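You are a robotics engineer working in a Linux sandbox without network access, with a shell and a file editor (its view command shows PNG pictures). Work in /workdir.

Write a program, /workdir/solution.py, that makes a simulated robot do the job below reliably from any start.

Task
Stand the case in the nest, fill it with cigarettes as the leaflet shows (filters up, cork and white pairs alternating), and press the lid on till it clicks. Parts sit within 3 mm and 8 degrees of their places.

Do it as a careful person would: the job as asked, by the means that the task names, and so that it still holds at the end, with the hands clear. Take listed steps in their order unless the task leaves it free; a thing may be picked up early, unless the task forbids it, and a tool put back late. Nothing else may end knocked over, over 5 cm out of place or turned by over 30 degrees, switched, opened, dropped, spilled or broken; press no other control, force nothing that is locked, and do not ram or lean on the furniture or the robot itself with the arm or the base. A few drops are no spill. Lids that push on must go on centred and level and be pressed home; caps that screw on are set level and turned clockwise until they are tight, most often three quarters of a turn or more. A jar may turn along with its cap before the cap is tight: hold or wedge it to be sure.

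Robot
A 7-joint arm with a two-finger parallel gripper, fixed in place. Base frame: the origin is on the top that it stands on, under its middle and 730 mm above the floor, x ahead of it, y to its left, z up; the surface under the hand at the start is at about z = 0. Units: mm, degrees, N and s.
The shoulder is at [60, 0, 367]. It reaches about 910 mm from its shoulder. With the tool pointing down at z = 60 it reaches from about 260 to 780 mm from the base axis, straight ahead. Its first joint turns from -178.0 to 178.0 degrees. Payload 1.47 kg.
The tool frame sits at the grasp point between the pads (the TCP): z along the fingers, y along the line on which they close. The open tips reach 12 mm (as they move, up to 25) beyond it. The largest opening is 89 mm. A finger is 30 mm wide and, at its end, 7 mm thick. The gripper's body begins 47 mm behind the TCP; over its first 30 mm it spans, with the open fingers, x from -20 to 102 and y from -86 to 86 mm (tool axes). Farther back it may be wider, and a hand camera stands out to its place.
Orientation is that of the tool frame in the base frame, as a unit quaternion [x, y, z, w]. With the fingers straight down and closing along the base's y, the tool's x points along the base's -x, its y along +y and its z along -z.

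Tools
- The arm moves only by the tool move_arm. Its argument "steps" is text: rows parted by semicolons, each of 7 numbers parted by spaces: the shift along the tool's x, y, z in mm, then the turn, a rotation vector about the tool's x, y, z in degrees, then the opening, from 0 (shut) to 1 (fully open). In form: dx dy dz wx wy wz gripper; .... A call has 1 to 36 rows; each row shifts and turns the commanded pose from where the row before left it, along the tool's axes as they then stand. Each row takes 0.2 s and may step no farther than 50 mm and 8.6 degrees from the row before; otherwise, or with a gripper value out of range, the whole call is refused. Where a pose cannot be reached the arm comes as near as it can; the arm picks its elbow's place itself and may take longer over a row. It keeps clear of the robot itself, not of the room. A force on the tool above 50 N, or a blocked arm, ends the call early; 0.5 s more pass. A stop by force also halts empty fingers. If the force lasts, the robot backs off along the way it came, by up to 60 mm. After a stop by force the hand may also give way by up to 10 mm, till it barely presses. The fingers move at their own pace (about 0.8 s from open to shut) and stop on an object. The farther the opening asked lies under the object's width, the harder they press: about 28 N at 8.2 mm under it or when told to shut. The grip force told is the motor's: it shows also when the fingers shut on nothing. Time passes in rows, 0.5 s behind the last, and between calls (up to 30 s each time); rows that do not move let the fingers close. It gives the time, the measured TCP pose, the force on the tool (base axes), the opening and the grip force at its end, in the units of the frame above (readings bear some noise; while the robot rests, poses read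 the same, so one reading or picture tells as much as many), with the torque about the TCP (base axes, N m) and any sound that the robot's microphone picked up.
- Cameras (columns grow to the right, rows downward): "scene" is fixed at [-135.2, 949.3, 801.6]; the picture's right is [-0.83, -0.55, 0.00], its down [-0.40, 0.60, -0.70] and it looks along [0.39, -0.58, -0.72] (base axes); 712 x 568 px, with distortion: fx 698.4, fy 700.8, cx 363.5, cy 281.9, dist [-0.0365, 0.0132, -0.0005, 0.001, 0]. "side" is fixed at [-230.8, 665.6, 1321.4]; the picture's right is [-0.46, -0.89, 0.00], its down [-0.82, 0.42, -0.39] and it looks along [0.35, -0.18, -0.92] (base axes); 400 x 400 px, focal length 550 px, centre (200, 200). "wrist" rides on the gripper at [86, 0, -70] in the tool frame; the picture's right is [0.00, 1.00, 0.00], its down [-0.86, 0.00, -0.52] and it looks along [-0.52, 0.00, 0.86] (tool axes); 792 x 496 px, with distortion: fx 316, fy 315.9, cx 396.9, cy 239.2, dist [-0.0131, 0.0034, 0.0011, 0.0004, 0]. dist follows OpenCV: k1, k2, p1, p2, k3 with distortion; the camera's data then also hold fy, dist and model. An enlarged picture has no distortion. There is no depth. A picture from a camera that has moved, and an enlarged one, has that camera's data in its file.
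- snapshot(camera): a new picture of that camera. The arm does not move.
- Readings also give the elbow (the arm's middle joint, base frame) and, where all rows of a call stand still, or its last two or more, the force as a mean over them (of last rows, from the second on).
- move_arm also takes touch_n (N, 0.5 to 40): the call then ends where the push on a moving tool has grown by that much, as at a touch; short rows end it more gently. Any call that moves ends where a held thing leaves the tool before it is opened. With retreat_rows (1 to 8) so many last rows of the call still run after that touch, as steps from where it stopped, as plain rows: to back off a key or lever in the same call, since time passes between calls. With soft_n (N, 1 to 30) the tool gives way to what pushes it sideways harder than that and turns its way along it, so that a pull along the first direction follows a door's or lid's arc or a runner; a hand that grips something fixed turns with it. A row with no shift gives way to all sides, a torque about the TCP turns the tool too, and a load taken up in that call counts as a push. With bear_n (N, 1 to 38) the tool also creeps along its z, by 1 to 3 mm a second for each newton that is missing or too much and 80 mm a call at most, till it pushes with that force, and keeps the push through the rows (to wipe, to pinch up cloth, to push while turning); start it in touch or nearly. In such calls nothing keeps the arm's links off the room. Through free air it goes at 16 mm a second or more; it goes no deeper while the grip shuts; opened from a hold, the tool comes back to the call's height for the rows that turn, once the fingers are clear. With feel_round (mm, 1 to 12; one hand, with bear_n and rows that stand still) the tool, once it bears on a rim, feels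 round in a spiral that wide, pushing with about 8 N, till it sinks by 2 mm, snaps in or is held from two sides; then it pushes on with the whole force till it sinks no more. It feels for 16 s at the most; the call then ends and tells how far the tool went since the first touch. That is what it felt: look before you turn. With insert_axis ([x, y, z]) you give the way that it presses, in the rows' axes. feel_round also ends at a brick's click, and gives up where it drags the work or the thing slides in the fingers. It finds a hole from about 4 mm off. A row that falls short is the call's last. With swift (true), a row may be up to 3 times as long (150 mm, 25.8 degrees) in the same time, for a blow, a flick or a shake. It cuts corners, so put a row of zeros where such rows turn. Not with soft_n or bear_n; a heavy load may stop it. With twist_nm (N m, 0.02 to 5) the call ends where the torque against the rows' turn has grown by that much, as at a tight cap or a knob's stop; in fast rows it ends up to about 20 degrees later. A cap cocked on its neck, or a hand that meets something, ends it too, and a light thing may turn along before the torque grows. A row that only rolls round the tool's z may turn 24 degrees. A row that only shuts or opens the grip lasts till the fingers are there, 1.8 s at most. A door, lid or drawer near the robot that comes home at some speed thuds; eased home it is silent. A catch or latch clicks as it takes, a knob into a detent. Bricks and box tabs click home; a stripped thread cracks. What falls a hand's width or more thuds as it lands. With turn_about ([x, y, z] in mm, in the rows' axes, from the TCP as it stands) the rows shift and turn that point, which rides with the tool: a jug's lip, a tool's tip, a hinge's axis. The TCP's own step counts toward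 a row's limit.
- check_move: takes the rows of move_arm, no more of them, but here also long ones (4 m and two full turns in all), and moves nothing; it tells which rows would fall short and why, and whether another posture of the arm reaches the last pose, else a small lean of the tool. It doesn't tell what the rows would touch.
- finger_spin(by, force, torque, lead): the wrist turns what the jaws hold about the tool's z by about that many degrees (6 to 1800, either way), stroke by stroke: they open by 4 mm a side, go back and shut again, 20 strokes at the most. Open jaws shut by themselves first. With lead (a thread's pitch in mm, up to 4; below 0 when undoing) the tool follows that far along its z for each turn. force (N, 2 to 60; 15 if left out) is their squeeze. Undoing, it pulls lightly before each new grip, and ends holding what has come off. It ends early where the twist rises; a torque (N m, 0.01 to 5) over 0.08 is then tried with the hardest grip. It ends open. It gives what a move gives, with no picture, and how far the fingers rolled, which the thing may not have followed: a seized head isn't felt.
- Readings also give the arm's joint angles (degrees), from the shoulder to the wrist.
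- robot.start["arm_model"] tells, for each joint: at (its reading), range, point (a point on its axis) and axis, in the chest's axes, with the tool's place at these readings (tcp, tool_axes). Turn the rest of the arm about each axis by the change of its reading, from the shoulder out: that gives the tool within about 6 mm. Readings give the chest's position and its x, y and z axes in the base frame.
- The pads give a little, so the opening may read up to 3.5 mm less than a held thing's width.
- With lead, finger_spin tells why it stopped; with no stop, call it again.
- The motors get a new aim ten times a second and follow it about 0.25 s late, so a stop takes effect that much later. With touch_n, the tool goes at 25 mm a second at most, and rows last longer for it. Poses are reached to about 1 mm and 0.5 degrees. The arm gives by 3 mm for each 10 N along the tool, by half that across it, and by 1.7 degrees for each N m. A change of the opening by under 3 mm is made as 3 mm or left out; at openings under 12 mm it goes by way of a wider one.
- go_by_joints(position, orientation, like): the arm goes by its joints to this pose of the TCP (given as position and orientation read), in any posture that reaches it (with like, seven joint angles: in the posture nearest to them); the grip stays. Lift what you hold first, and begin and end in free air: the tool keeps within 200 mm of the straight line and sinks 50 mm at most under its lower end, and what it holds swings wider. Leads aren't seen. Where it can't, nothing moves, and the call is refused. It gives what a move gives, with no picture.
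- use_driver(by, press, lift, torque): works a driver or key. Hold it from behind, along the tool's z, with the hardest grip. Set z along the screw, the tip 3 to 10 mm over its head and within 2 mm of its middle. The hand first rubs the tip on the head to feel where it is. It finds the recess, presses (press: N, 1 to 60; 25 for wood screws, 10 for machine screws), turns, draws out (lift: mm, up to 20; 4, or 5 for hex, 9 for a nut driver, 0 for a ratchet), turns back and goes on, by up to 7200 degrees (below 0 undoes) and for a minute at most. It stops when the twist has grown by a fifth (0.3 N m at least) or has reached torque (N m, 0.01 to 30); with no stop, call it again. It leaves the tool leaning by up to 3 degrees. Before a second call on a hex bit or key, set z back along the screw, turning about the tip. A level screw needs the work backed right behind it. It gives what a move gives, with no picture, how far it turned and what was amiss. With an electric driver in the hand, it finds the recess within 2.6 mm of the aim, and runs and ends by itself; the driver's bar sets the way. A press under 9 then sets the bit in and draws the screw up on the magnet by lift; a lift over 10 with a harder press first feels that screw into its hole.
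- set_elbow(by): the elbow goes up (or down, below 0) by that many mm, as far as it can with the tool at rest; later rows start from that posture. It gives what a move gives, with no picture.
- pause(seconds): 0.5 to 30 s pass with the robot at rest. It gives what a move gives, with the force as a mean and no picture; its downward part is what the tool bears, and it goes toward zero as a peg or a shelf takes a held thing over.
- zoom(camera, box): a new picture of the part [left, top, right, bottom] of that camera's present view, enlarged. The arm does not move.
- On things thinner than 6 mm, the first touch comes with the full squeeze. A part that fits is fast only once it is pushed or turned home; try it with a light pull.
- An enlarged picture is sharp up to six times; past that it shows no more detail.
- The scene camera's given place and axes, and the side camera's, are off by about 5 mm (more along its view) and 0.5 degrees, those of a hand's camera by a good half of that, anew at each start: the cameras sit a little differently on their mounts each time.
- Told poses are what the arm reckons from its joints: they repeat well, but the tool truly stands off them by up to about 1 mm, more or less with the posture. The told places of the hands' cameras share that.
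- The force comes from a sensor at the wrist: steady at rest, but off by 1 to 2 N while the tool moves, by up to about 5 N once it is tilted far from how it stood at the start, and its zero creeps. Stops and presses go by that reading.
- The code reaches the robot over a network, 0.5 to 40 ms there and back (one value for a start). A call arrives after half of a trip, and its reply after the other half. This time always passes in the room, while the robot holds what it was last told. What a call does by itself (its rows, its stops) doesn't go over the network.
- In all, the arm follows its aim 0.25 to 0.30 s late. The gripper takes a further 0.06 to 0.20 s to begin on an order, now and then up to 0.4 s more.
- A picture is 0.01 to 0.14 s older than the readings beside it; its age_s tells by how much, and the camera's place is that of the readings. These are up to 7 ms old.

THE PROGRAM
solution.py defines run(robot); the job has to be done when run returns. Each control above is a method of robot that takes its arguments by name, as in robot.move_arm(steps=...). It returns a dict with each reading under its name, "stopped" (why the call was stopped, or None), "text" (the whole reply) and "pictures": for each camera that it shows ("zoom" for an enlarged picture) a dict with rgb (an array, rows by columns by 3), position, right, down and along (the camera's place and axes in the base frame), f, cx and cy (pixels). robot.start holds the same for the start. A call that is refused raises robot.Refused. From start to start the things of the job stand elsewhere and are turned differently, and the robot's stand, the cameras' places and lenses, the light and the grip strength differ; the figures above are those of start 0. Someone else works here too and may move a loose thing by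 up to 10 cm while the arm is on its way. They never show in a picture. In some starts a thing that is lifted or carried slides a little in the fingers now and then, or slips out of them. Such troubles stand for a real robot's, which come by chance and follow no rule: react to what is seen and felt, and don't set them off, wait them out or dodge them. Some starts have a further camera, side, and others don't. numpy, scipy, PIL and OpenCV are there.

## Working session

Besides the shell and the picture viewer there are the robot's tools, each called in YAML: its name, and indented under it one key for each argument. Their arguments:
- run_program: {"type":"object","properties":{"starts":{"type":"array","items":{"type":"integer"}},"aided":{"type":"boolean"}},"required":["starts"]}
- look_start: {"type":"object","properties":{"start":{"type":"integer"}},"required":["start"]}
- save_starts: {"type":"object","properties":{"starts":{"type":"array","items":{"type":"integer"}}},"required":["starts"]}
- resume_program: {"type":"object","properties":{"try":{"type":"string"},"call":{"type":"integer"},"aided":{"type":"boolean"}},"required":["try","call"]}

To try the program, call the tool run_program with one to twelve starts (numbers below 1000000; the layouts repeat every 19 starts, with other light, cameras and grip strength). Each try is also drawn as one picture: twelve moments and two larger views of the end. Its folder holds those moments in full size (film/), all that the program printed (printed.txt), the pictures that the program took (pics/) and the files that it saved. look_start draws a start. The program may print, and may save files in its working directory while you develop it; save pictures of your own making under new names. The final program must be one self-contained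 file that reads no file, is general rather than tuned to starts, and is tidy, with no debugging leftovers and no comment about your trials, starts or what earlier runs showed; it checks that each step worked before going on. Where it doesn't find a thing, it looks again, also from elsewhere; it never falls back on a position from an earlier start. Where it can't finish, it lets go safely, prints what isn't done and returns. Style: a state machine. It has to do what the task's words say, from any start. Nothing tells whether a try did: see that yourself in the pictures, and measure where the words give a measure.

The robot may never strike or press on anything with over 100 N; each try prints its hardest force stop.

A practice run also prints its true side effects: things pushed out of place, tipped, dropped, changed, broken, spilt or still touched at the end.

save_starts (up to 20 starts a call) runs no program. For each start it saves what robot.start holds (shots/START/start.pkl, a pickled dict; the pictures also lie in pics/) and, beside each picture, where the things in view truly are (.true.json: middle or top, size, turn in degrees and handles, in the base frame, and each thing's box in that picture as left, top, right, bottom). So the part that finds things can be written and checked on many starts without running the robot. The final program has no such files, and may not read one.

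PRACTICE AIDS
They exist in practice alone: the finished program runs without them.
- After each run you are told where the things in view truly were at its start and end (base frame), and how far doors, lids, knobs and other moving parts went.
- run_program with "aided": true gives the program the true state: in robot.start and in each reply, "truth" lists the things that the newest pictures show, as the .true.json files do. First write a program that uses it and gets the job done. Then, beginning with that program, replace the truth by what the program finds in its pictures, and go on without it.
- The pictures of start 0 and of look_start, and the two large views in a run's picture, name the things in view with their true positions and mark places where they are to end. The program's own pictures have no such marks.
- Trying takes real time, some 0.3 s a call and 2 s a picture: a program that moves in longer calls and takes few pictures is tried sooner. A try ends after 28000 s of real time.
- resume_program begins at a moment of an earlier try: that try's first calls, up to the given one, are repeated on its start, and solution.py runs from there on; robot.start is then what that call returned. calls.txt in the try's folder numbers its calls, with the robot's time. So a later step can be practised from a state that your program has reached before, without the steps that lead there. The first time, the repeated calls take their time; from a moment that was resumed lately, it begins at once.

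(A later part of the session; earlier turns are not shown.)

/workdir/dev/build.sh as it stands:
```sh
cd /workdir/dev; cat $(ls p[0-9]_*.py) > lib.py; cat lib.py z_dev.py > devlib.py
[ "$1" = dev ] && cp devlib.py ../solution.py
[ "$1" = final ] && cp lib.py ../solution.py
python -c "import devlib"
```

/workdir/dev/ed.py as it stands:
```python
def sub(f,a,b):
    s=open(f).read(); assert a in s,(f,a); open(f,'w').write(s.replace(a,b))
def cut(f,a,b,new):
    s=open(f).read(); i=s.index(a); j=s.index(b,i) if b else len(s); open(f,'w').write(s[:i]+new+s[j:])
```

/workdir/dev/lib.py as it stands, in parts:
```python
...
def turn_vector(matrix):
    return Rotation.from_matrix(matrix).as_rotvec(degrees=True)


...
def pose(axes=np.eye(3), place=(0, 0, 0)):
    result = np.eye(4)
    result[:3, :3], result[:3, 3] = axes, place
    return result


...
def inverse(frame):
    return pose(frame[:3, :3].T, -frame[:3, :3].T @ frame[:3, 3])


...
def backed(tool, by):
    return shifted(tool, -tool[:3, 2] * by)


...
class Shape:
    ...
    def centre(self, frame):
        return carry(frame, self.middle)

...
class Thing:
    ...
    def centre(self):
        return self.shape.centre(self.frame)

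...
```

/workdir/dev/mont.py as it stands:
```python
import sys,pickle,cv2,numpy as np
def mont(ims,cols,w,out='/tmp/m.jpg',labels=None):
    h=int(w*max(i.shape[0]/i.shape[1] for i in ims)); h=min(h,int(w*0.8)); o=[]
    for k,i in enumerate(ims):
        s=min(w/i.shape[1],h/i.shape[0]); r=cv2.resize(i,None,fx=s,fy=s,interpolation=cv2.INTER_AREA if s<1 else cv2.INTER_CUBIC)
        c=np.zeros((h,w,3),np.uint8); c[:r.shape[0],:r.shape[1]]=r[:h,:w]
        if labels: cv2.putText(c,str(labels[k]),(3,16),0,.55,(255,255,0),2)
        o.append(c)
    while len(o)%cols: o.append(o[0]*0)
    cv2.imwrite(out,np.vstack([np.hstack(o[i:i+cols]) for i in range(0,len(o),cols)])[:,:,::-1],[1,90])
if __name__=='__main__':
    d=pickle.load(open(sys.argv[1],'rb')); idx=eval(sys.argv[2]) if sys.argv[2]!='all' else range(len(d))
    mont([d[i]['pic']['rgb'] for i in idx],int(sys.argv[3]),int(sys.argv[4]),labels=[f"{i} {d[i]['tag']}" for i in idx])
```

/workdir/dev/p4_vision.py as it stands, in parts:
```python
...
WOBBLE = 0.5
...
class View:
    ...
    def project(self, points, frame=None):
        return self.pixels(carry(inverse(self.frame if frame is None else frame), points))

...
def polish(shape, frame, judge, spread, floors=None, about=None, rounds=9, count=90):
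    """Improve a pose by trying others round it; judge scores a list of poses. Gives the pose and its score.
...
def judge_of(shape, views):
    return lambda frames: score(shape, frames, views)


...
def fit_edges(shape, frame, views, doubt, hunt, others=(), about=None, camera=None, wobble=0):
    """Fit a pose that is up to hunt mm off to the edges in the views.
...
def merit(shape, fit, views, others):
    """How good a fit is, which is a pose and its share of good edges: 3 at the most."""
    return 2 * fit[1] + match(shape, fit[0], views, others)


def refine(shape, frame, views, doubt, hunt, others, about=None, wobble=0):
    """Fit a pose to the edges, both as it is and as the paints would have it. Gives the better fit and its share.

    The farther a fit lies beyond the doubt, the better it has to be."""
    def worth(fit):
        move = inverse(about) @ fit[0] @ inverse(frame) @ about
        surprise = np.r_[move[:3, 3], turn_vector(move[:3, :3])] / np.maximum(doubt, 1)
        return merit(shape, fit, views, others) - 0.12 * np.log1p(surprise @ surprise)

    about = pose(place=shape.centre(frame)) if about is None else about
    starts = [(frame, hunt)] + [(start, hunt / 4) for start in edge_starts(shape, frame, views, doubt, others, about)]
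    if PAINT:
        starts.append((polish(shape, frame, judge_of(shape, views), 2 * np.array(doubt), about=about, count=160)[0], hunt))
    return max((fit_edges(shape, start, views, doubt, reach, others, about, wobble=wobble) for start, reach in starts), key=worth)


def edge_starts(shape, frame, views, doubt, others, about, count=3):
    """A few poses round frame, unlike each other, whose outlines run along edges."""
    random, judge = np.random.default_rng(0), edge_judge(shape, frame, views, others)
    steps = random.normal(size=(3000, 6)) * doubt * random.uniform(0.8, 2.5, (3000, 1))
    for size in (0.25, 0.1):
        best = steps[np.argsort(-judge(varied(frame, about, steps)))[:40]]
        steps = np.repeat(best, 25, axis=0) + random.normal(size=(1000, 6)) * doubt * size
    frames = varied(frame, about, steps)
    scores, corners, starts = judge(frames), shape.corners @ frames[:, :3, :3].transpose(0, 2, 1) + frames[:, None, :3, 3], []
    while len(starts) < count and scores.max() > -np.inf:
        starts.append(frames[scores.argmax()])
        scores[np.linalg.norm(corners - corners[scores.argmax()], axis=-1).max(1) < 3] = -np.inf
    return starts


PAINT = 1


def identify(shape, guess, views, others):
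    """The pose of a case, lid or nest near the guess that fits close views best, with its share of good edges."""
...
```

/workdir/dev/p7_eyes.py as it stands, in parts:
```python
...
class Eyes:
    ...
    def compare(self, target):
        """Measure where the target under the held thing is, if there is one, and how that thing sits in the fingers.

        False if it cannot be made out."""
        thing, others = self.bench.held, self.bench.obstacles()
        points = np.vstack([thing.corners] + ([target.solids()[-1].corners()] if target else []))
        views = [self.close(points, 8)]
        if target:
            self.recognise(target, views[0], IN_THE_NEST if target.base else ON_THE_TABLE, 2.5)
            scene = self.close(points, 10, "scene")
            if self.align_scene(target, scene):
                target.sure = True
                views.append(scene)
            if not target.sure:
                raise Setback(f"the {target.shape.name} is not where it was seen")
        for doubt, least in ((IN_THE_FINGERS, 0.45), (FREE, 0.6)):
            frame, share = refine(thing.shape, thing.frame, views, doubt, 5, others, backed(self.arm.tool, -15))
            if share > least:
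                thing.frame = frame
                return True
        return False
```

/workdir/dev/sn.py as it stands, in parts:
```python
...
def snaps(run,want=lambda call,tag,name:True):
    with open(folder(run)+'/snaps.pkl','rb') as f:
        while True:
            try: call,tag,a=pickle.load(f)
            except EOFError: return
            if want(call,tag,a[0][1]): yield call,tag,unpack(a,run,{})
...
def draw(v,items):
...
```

View /tmp/m.jpg

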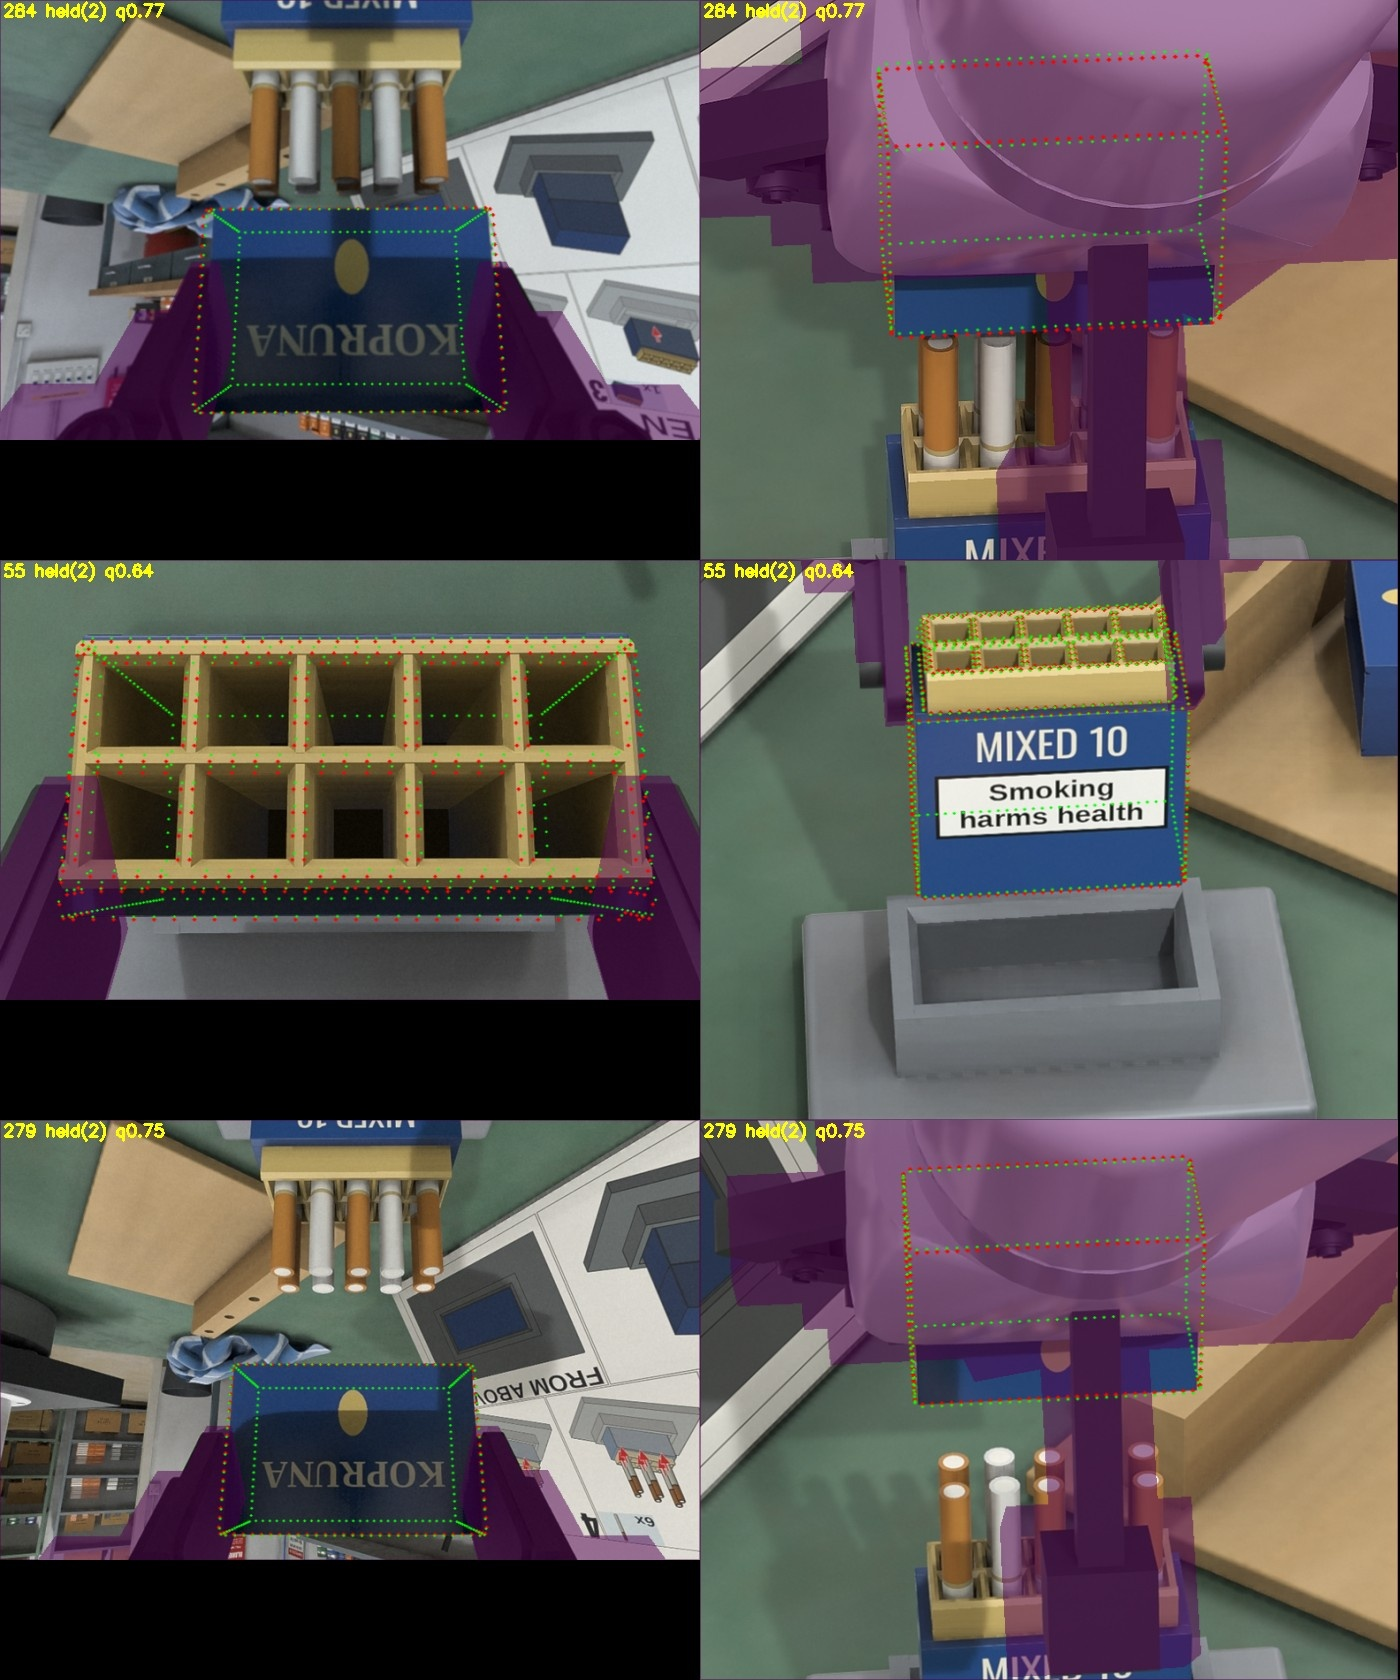

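```bash
cd /workdir/dev; python - <<'E'
from ed import *
f='p4_vision.py'
cut(f,'def refine(','def edge_starts(','''def refine(shape, frame, views, doubt, hunt, others, about=None, wobble=0):
    """Fit a pose to the edges: as it is, as the paints would have it, and from where edges beckon.

    Gives the best fit and its share of good edges, which is cut the more, the farther the fit lies beyond the doubt."""
    def fit_from(start, reach):
        fitted, share = fit_edges(shape, start, views, doubt, reach, others, about, wobble=wobble)
        move = inverse(about) @ fitted @ inverse(frame) @ about
        surprise = np.r_[move[:3, 3], turn_vector(move[:3, :3])] / np.maximum(doubt, 1)
        return fitted, share - 0.06 * np.log1p(surprise @ surprise)

    about = pose(place=shape.centre(frame)) if about is None else about
    painted = polish(shape, frame, judge_of(shape, views), 2 * np.array(doubt), about=about, count=160)[0]
    fits = [fit_from(start, hunt) for start in (frame, painted)]
    fits += [fit_from(start, hunt / 4) for start in edge_starts(shape, frame, views, doubt, others, about)]
    return max(fits, key=lambda fit: merit(shape, fit, views, others))


''')
sub(f,"PAINT = 1\n\n\n","")
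sub('p7_eyes.py',"others, backed(self.arm.tool, -15))","others, backed(self.arm.tool, -15), WOBBLE / 2)")
E
sh build.sh; grep -v "untwist\|idstick.*q0\.[0-6]" ../runs/020_start41/log.txt | awk -F'[][]' '$2>=247' | cut -c1-175 | head -60
```

```text
[247] PRINT fill: the cork cigarette is not to be found
[256] identify case [225.  369.9  48.4] tilt 1.8 moved [ 0.7 -0.4 -1.3] 1.8deg q0.81 m0.83 err [ 0.  -1.1 -1.6] tilt 0
[261] suggest cork cigarette [229. 320.  46.] [218. 348. 112.] [230. 303.   5.] [204. 317.  40.] 2.0s err [ 14.  -74.7 -22.5] tilt 0
[287] suggest cork cigarette [241. 356.  41.] [155. 820.  46.] [263. 916.  30.] 11.1s err [ 13.9 -40.5 -27.2] tilt 0
[298] PRINT fill: the cork cigarette is not to be found
[307] identify case [224.6 370.2  50.1] tilt 0.4 moved [0.6 0.6 1.7] 0.5deg q0.79 m0.82 err [-0.4 -0.8  0.1] tilt 0
[312] suggest cork cigarette [242. 362.  47.] [236. 335.  25.] 1.9s err [ 15.3 -34.9 -20.6] tilt 0
[333] suggest cork cigarette [245. 352.  50.] [150. 809.  35.] [235. 377.  35.] [226. 390.  13.] 10.9s err [ 17.7 -45.3 -17.5] tilt 0
[345] idstick cork cigarette [218.5 382.4  67.4] tilt 0.9 moved [ 1.6  0.1 -0.7] 1.8deg q0.75 m0.34 err [  3.5 -12.6  -0.6] tilt 0
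[345] choose cork cigarette 24 NONE 1.0s
[345] choose cork cigarette 36 NONE 1.1s
[345] choose cork cigarette 36 NONE 0.6s
[345] choose cork cigarette 36 NONE 1.1s
[345] choose cork cigarette 36 NONE 0.6s
[345] PRINT fetch: the cork cigarette cannot be taken
[350] idstick cork cigarette [214.3 384.9  60.7] tilt 12.6 moved [-4.2  2.6 -6.7] 12.5deg q0.71 m0.00 err [ -0.7 -10.1  -7.3] tilt 0
[354] identify case [224.2 370.   48.8] tilt 0.9 moved [-0.2 -0.4 -1.3] 0.9deg q0.79 m0.81 err [-0.8 -1.  -1.2] tilt 0
[359] suggest cork cigarette [230. 320.  45.] [203. 328.  57.] [142. 298.  51.] [271. 353.   7.] 2.0s err [ 14.8 -75.3 -22.7] tilt 0
[386] suggest cork cigarette [247. 354.  58.] [231. 353.  11.] [231. 389.  24.] [ 64. 845.   4.] 11.0s err [ 20.2 -43.3 -10.3] tilt 0
[390] idstick cork cigarette [223.8 359.2  48.1] tilt 11.8 moved [-18.6  -0.5  -1.8] 4.1deg q0.70 m0.46 err [  8.8 -35.8 -19.9] tilt 0
[390] choose cork cigarette 24 NONE 1.1s
[390] choose cork cigarette 36 NONE 1.1s
[390] choose cork cigarette 36 NONE 0.6s
[390] choose cork cigarette 36 NONE 1.2s
[390] choose cork cigarette 36 NONE 0.7s
[390] PRINT fetch: the cork cigarette cannot be taken
[395] choose cork cigarette 24 NONE 1.2s
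[395] choose cork cigarette 36 NONE 1.1s
[395] choose cork cigarette 36 NONE 0.6s
[395] choose cork cigarette 36 NONE 1.1s
[395] choose cork cigarette 36 NONE 0.7s
[395] PRINT fetch: the cork cigarette cannot be taken
[405] suggest cork cigarette [242. 362.  48.] [231. 391.  25.] [233. 338.  12.] [258. 416. 102.] 1.7s err [ 15.4 -34.9 -19.7] tilt 0
[409] idstick cork cigarette [216.1 384.1  61.8] tilt 18.1 moved [-0.   2.5 -5. ] 18.3deg q0.72 m0.67 err [  1.1 -10.9  -6.2] tilt 0
[409] choose cork cigarette 24 NONE 1.0s
[409] choose cork cigarette 36 NONE 0.9s
[409] choose cork cigarette 36 NONE 0.6s
[409] choose cork cigarette 36 NONE 0.9s
[409] choose cork cigarette 36 NONE 0.5s
[409] PRINT fetch: the cork cigarette cannot be taken
[419] suggest cork cigarette [247. 372.  64.] [243. 350.  49.] [236. 353.  24.] [223. 332.  37.] 1.7s err [ 19.8 -25.4  -3.7] tilt 0
[427] idstick cork cigarette [229.6 362.5  60.6] tilt 0.8 moved [-1.7  4.6 -6.2] 3.3deg q0.74 m0.30 err [  2.6 -34.5  -7.4] tilt 0
[427] choose cork cigarette 24 w8/24 skew 0 lean 1/0 head -51/66 to [217.4 369.   57.8] 0.1s
[429] confirm cork cigarette [229.1 362.2  60.6] tilt 0.8 moved [-0.5 -0.2  0. ] 0.1deg q0.45 m0.44 err [  2.1 -34.8  -7.4] tilt 0
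[429] PRINT fetch: the cork cigarette is not where it was seen
[431] PRINT Not done: 8 of the cells have no cigarette of their kind; the lid has not clicked home
```

```bash
cd /workdir/dev; python - <<'E'
from sn import *
from mont import mont
ims=[];lab=[]
for call,tag,a in snaps('020_start41',lambda c,t,n:t=='suggest' and c in (209,235)):
    sh,views,area,masks,screens,r=a
    for v in views:
        im=draw(v,[(sh,f) for f in r[:4]]); p=v.project(np.array([[140,260,4.]]))[0]; cv2.circle(im,tuple(int(c) for c in p),22,(255,255,0),1); ims.append(im); lab.append(f'{call} {v.index}')
mont(ims[:3]+ims[3:][-6:],3,600,labels=lab[:3]+lab[3:][-6:])
E
```

```text
(no output)
```

View /tmp/m.jpg

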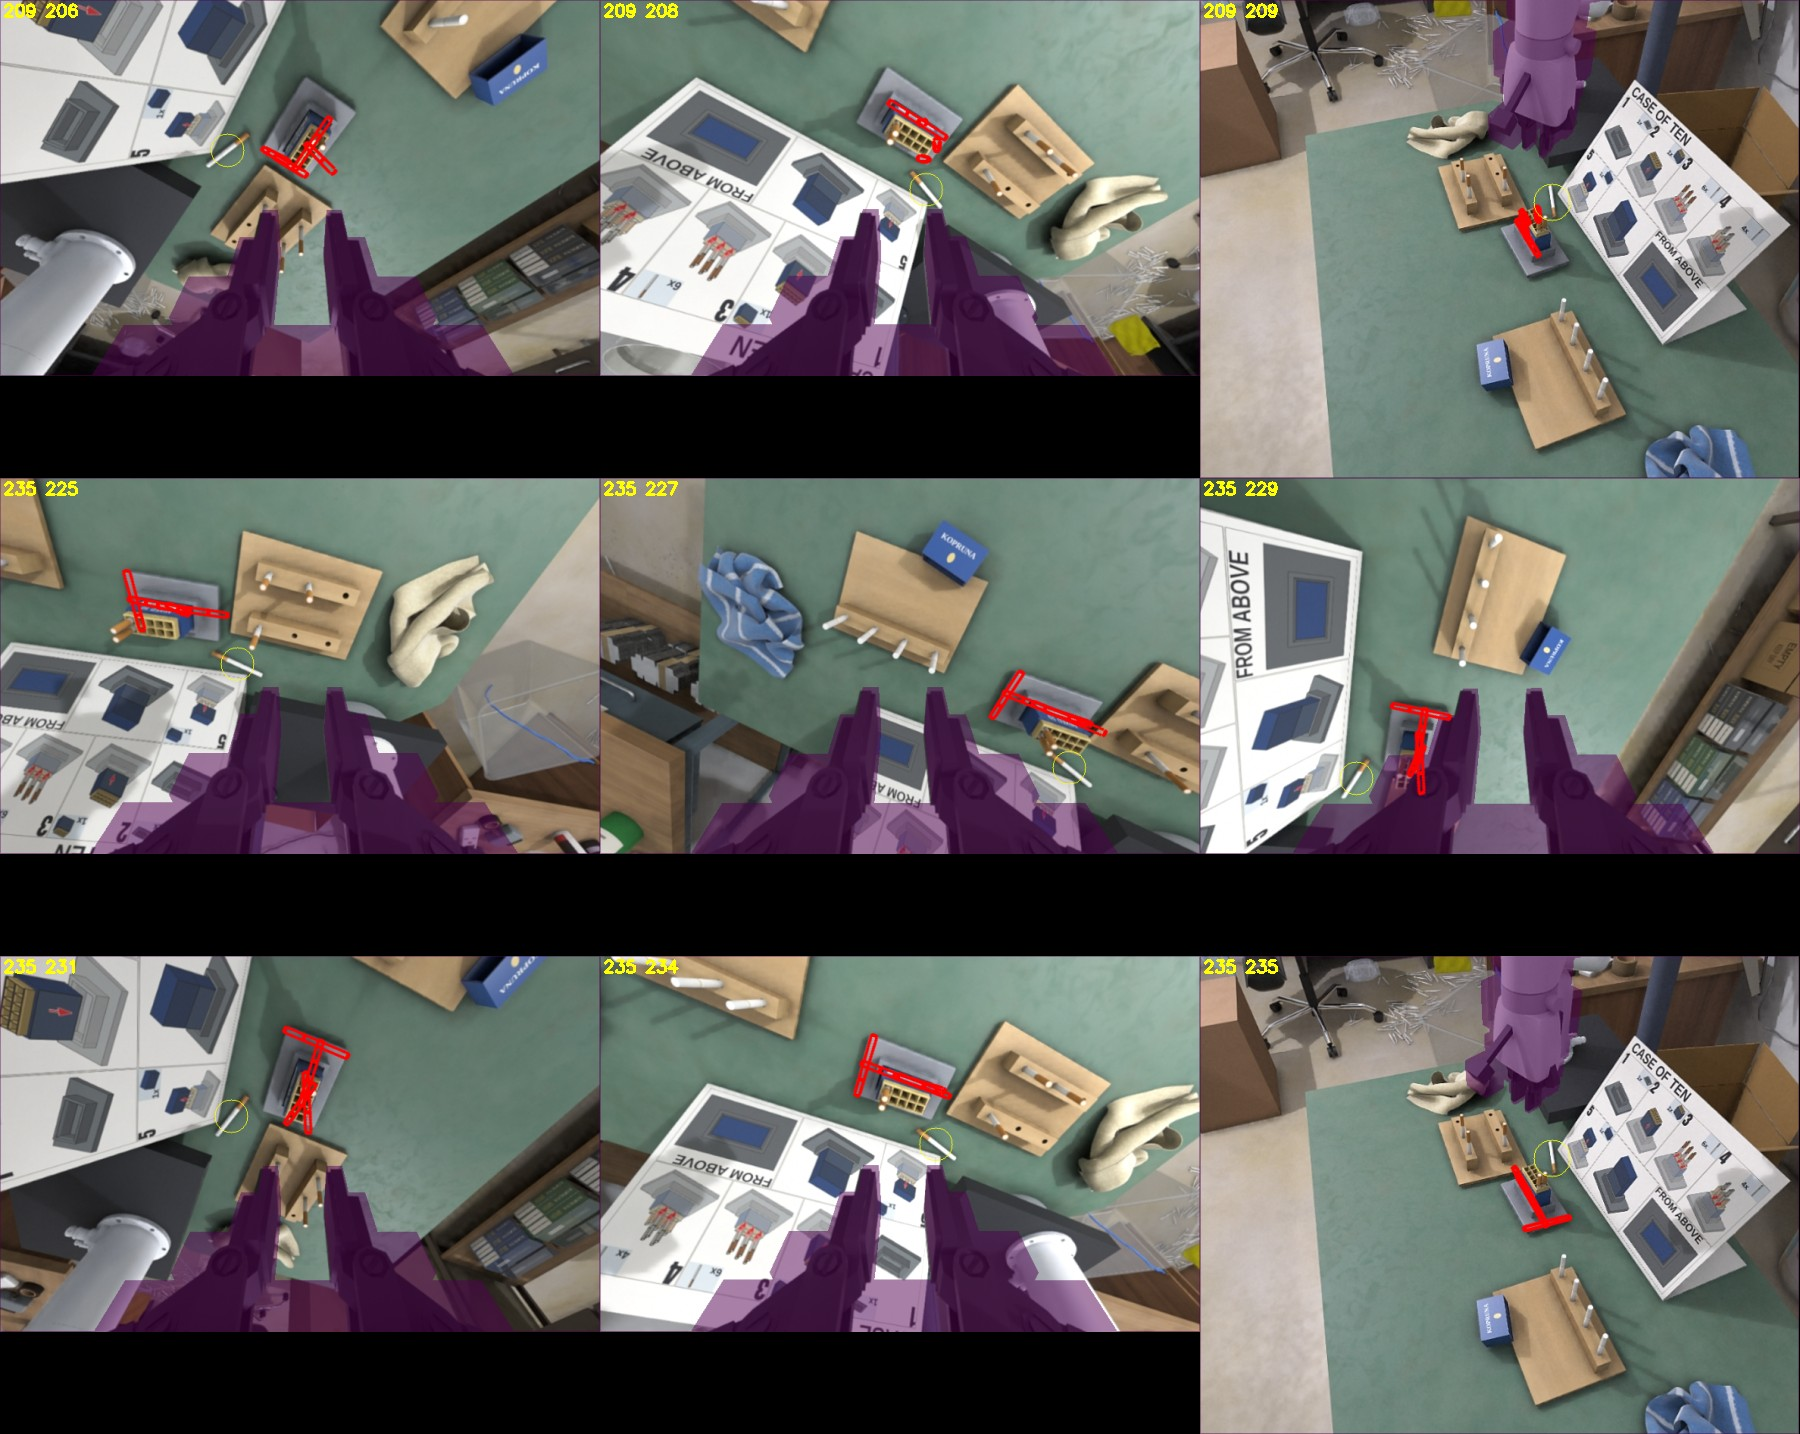

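```bash
cd /workdir/dev; wc -l p*.py z_dev.py; ls /workdir; ls /workdir/runs 2>/dev/null | tail -20; cat build.sh
```

```text
   179 p1_geometry.py
   197 p2_arm.py
   252 p3_shapes.py
   517 p4_vision.py
   220 p5_bench.py
   221 p6_planner.py
   223 p7_eyes.py
   331 p8_job.py
    97 z_dev.py
  2237 total
dev
pics
runs
shots
solution.py
start0
015_start7
016_start20
016_start22
016_start24
016_start26
016_start27
016_start29
016_start33
016_start37
017_start26
018_start26
019_start26
020_start38
020_start39
020_start40
020_start41
020_start42
020_start43
020_start44
020_start45
cd /workdir/dev; cat $(ls p[0-9]_*.py) > lib.py; cat lib.py z_dev.py > devlib.py
[ "$1" = dev ] && cp devlib.py ../solution.py
[ "$1" = final ] && cp lib.py ../solution.py
python -c "import devlib"
```

```bash
cd /workdir/dev; cat p1_geometry.py p2_arm.py
```

```text
"""Stand a cigarette case in its nest, fill it as the leaflet shows and press the lid on.

Lengths are in mm, angles in degrees and forces in N. A pose is a 4 x 4 matrix in the base frame.
"""
import contextlib
import copy
import functools
import itertools

import cv2
import numpy as np
from scipy.spatial.transform import Rotation


class Setback(Exception):
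    """A step did not work; the job looks again and tries anew."""


class Dropped(Setback):
    """The thing in the fingers is gone."""


# ---------------------------------------------------------------- geometry

UP = np.array([0.0, 0.0, 1.0])


def turn(vector):
    return cv2.Rodrigues(np.radians(np.asarray(vector, float)))[0]


def turn_vector(matrix):
    return Rotation.from_matrix(matrix).as_rotvec(degrees=True)


def turn_onto(a, b):
    """The shortest turn that takes direction a to direction b."""
    axis = np.cross(a, b)
    sine = np.linalg.norm(axis)
    return turn(axis / max(sine, 1e-9) * np.degrees(np.arctan2(sine, a @ b)))


def pose(axes=np.eye(3), place=(0, 0, 0)):
    result = np.eye(4)
    result[:3, :3], result[:3, 3] = axes, place
    return result


def flat_pose(x, y, z, yaw):
    return pose(turn([0, 0, yaw]), (x, y, z))


def levelled(frame, height):
    """The pose stood upright, about the point that lies at that height on its z axis."""
    return flat_pose(*carry(frame, UP * height) - UP * height, bearing(frame[:3, 0]))


def shifted(frame, by):
    return pose(frame[:3, :3], frame[:3, 3] + by)


def inverse(frame):
    return pose(frame[:3, :3].T, -frame[:3, :3].T @ frame[:3, 3])


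def carry(frame, points):
    return np.asarray(points, float) @ frame[:3, :3].T + frame[:3, 3]


def nudged(frame, step):
    """The pose moved by step: a shift and a turn, both along its own axes."""
    return frame @ pose(turn(step[3:]), step[:3])


def raised(frame, by):
    return shifted(frame, UP * by)


def backed(tool, by):
    return shifted(tool, -tool[:3, 2] * by)


def gap(a, b):
    """The distance and the angle between two poses."""
    return np.linalg.norm(a[:3, 3] - b[:3, 3]), np.linalg.norm(turn_vector(a[:3, :3].T @ b[:3, :3]))


def wrap(angle):
    return (angle + 180) % 360 - 180


def bearing(vector):
    return np.degrees(np.arctan2(vector[1], vector[0]))


def level(angle):
    return np.array([np.cos(np.radians(angle)), np.sin(np.radians(angle)), 0.0])


def tilt(frame):
    return np.degrees(np.arccos(np.clip(frame[2, 2], -1, 1)))


def hand_axes(heading, pitch=0.0):
    """Tool axes with the camera on the side of heading; a positive pitch raises the camera."""
    return turn([0, 0, heading]) @ np.diag([1.0, -1, -1]) @ turn([0, pitch, 0])


def between(start, goal, share):
    twist = turn_vector(start[:3, :3].T @ goal[:3, :3])
    return pose(start[:3, :3] @ turn(twist * share), start[:3, 3] + (goal[:3, 3] - start[:3, 3]) * share)


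def line(start, goal, step=40.0, step_angle=7.5):
    """Poses along the straight way from start (left out) to goal."""
    distance, angle = gap(start, goal)
    count = int(max(1, np.ceil(distance / step), np.ceil(angle / step_angle)))
    return [between(start, goal, share) for share in np.arange(1, count + 1) / count]


class Box:
    """A block between two corners, given in a frame of its own."""

    def __init__(self, low, high, frame=np.eye(4)):
        low, high = np.array(low, float), np.array(high, float)
        self.low, self.high = np.minimum(low, high), np.maximum(low, high)
        self.frame, self.back = frame, inverse(frame)
        self.half, self.middle = (self.high - self.low) / 2, (self.high + self.low) / 2

    def at(self, frame):
        return Box(self.low, self.high, frame @ self.frame)

    def grown(self, by):
        return Box(self.low - by, self.high + by, self.frame)

    def bounds(self):
        """The lowest and the highest corner of the upright block that just holds it."""
        middle, half = carry(self.frame, self.middle), np.abs(self.frame[:3, :3]) @ self.half
        return middle - half, middle + half

    def corners(self):
        return carry(self.frame, list(itertools.product(*zip(self.low, self.high))))

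    def distance(self, points):
        """How far the points are from the block; below zero inside it."""
        out = np.abs(carry(self.back, points) - self.middle) - self.half
        return np.linalg.norm(np.maximum(out, 0), axis=-1) + np.minimum(out.max(-1), 0)

    def hides(self, eye, points, slack=0.0):
        """Whether the block, shrunk by slack, lies between the eye and each point."""
        origin = carry(self.back, eye)
        rays = carry(self.back, points) - origin
        rays[np.abs(rays) < 1e-9] = 1e-9
        a, b = (self.low + slack - origin) / rays, (self.high - slack - origin) / rays
        enter, leave = np.minimum(a, b).max(-1), np.maximum(a, b).min(-1)
        return (enter < leave) & (enter < 1) & (leave > 0)

    def faces(self, spacing):
        """For each face: points spread over it, its normal and the area that a point stands for."""
        counts = np.maximum(1, np.round(2 * self.half / spacing)).astype(int)
        for axis, side in itertools.product(range(3), (-1, 1)):
            ticks = [self.low[k] + 2 * self.half[k] * (np.arange(counts[k]) + 0.5) / counts[k] for k in range(3)]
            ticks[axis] = [self.middle[axis] + side * self.half[axis]]
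            points = carry(self.frame, list(itertools.product(*ticks)))
            yield points, self.frame[:3, axis] * side, 4 * np.delete(self.half, axis).prod() / len(points)

    def skin(self, spacing):
        """Points all over the block's surface, its edges included."""
        counts = np.ceil(2 * self.half / spacing).astype(int) + 1
        grid = np.stack(np.meshgrid(*map(np.linspace, self.low, self.high, counts)), -1).reshape(-1, 3)
        return carry(self.frame, grid[((grid == self.low) | (grid == self.high)).any(1)])


def block(x, y, z_low, z_high, at=(0, 0)):
    """An upright block of x by y about the point at."""
    return Box((at[0] - x / 2, at[1] - y / 2, z_low), (at[0] + x / 2, at[1] + y / 2, z_high))


# ---------------------------------------------------------------- the robot

FULL_OPENING = 88.9
CAMERA_MOUNT = pose(np.array([[0, 1, 0], [-0.8566, 0, -0.516], [-0.516, 0, 0.8566]]).T, (86.3, 0, -70.2))
ROBOT_STAND = [Box((-135, -152, 0), (158, 215, 101)), block(50, 50, 100, 1200, at=(-96, 160))]
HAND_BODY = [Box((-21, -52, -78), (21, 52, -47)), Box((-30, -52, -110), (30, 52, -78)),
             Box((-39, -56, -175), (39, 56, -110)), Box((-56, -18, -135), (-30, 18, -80)),
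             Box((70, -20, -97), (104, 20, -56)), Box((30, -10, -130), (75, 10, -80))]
EASY_LOW = np.array([-170, -110, -170, 33, -115, -70, -168])
EASY_HIGH = np.array([170, 112, 170, 178, 115, 150, 168])


def finger_reach(opening):
    """How far the finger tips stand beyond the TCP; the fingers swing on links."""
    return np.sqrt(55.0 ** 2 - (opening / 2 - 9) ** 2) - 29.9


def finger_boxes(opening):
    pad, tip = opening / 2, finger_reach(opening)
    parts = [(15, 0, 7, 18, 0), (15, 0, 14, 40, 18), (16, 0, 27, 52, 38), (12, -12, 42, 85, 52)]
    return [Box((-x, side * (pad + inner), tip - back), (x, side * (pad + outer), tip - front))
            for x, inner, outer, back, front in parts for side in (-1, 1)]


def hand_boxes(opening):
    return finger_boxes(opening) + HAND_BODY


def skin_balls(boxes, spacing, radius):
    """Rows of x, y, z and a radius: balls that cover the blocks' surfaces."""
    points = np.vstack([box.skin(spacing) for box in boxes])
    return np.c_[points, np.full(len(points), radius)]


def carry_balls(frame, balls):
    return np.c_[carry(frame, balls[:, :3]), balls[:, 3]]


@functools.cache
def hand_balls(opening):
    return np.vstack([skin_balls(finger_boxes(opening), 7, 0), skin_balls(HAND_BODY, 12, 5)])


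class Kinematics:
    """The arm as robot.start describes it, for trying out motions before they are made."""

    def __init__(self, start):
        model = start["arm_model"]
        chest = np.array(start["chest position"])
        self.rest = np.array(model["at"])
        self.points, self.axes = np.array(model["point"]) + chest, np.array(model["axis"])
        self.tool = pose(Rotation.from_matrix(np.array(model["tool_axes"]).T).as_matrix(), model["tcp"] + chest)
        self.shoulder = self.points[0]

    def forward(self, joints):
        """The tool's pose, and a point on each joint's axis with that axis."""
        axes, place = np.eye(3), np.zeros(3)
        points, directions = np.zeros((7, 3)), np.zeros((7, 3))
        for k, angle in enumerate(joints - self.rest):
            points[k], directions[k] = axes @ self.points[k] + place, axes @ self.axes[k]
            axes = axes @ turn(self.axes[k] * angle)
            place = points[k] - axes @ self.points[k]
        return pose(axes, place) @ self.tool, points, directions

    def solve(self, goal, joints, rounds=8):
        """Joint angles for the pose that are near the given ones; None where the arm is not at ease."""
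        for _ in range(rounds):
            tool, points, axes = self.forward(joints)
            error = np.r_[(goal[:3, 3] - tool[:3, 3]) / 300, cv2.Rodrigues(goal[:3, :3] @ tool[:3, :3].T)[0][:, 0]]
            if np.linalg.norm(error) < 0.003:
                return joints if ((joints > EASY_LOW) & (joints < EASY_HIGH)).all() else None
            jacobian = np.vstack([np.cross(axes, tool[:3, 3] - points).T / 300, axes.T])
            step = jacobian.T @ np.linalg.solve(jacobian @ jacobian.T + 1e-4 * np.eye(6), error)
            joints = joints + np.degrees(step) * min(1, 0.35 / np.abs(step).max())
        return None

    def plain_posture(self, goal):
        """Joint angles for the pose with the elbow up, or None."""
        azimuth = bearing(goal[:3, 3] - self.shoulder)
        roll = wrap(azimuth - bearing(np.cross(UP, goal[:3, 1])))
        return self.solve(goal, np.array([azimuth, 15, 0, 115, 0, 50, roll]), rounds=25)

    def links(self, joints):
        """Balls that cover the elbow, the forearm and the wrist."""
        tool, points, axes = self.forward(joints)
        forearm = points[4] - np.linspace(0, 340, 9)[:, None] * axes[4]
        wrist = carry(tool, [(0, 0, -190), (0, 0, -225), (0, 0, -260)])
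        return np.c_[np.vstack([points[3], forearm, wrist]), np.r_[68, 64, 64, np.full(7, 56), 44, 50, 50]]

    def swing(self, start, goal):
        """Poses that go round the shoulder from start to goal and keep the last joint off its stop."""
        def polar(frame):
            out = frame[:3, 3] - self.shoulder
            axes = turn([0, 0, -bearing(out)]) @ frame[:3, :3]
            lean = turn_onto(-UP, axes[:, 2])
            return np.r_[bearing(out), np.hypot(*out[:2]), frame[2, 3], bearing(lean.T @ axes[:, 0]), turn_vector(lean)]

        def part_way(s):
            azimuth, radius, height, heading, *lean = a + (b - a) * s
            place = np.r_[self.shoulder[:2], height] + level(azimuth) * radius
            return pose(turn([0, 0, azimuth]) @ turn(lean) @ hand_axes(heading), place)

        a, b = polar(start), polar(goal)
        steps = np.array([gap(part_way(s), part_way(s + 0.125)) for s in np.arange(8) / 8]).max(0) * 8
        count = int(max(1, np.ceil(steps[0] / 40), np.ceil(steps[1] / 7.5)))
        return [part_way(s) for s in np.arange(1, count + 1) / count]


class Arm:
    """Moves the tool along lists of poses and keeps the newest readings."""

    def __init__(self, robot):
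        self.robot = robot
        self.kinematics = Kinematics(robot.start)
        self.clicks = 0
        self.holding = False
        self.read(robot.start)
        self.aim, self.opening = self.tool, min(self.width, FULL_OPENING)

    @property
    def frame(self):
        return self.tool

    def read(self, reply):
        self.tool = pose(Rotation.from_quat(reply["orientation"]).as_matrix(), reply["position"])
        self.joints = np.array(reply["joint angles"])
        self.force = np.array(reply["contact_force"])
        self.width = reply["width"]
        self.stopped = reply["stopped"]
        self.clicks += any(sound in str(reply.get("heard")) for sound in ("snap", "click"))

    def rows(self, poses):
        rows = []
        for before, after in zip([self.aim] + poses, poses):
            step = inverse(before) @ after
            numbers = [*step[:3, 3], *turn_vector(step[:3, :3]), min(1, self.opening / FULL_OPENING)]
            rows.append(" ".join(f"{number:.4f}" for number in numbers))
        return "; ".join(rows)

    def follow(self, poses, **options):
        """Go through the poses; False where the robot stopped early.

        The rows count from the commanded pose, which is not told. aim estimates it: a reading in free air
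        scatters round it, and after a stop it lies where the tool got."""
        while poses:
            poses = line(self.aim, poses[0], 48, 8.4) + poses[1:]
            part, poses = poses[:36], poses[36:]
            self.read(self.robot.move_arm(steps=self.rows(part), **options))
            distance, angle = gap(self.tool, part[-1])
            stopped = self.stopped or distance > 15 or angle > 4
            free = np.linalg.norm(self.force) < 5
            if stopped or (free and (distance > 2.5 or angle > 1)):
                self.aim = self.tool
            else:
                self.aim = between(part[-1], self.tool, 0.3 * free)
            if self.holding:
                self.check_hold(stopped)
            if stopped:
                return False
        return True

    def check_hold(self, wait):
        """Raise Dropped if the fingers have closed on nothing; wait gives them the time to do so."""
        if wait:
            self.rest()
        if self.width < self.opening + 1.3:
            self.holding = False
            raise Dropped("the thing slipped out of the fingers")

    def move(self, goal, step=25.0, **options):
        """Take the tool straight to the goal; False where it was stopped."""
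        return self.follow(line(self.aim, goal, step), **options)

    def slide(self, by, step=25.0, **options):
        return self.move(shifted(self.aim, by), step, **options)

    def open_to(self, opening):
        self.holding, self.opening = False, opening
        self.follow([self.aim])

    def grip(self, width, squeeze):
        """Shut the fingers on a thing of that width; False where they found something else."""
        self.open_to(width - squeeze)
        self.holding = self.opening + squeeze / 2 < self.width < width + squeeze * 0.6
        return self.holding

    def rest(self, seconds=0.5):
        self.read(self.robot.pause(seconds=seconds))

    def untwist(self, goal, like):
        """Go by the joints to a pose in free air, and end in the posture like."""
        with contextlib.suppress(self.robot.Refused):
            self.read(self.robot.go_by_joints(position=goal[:3, 3].tolist(), like=like.tolist(),
                                              orientation=Rotation.from_matrix(goal[:3, :3]).as_quat().tolist()))
            self.aim = self.tool
```

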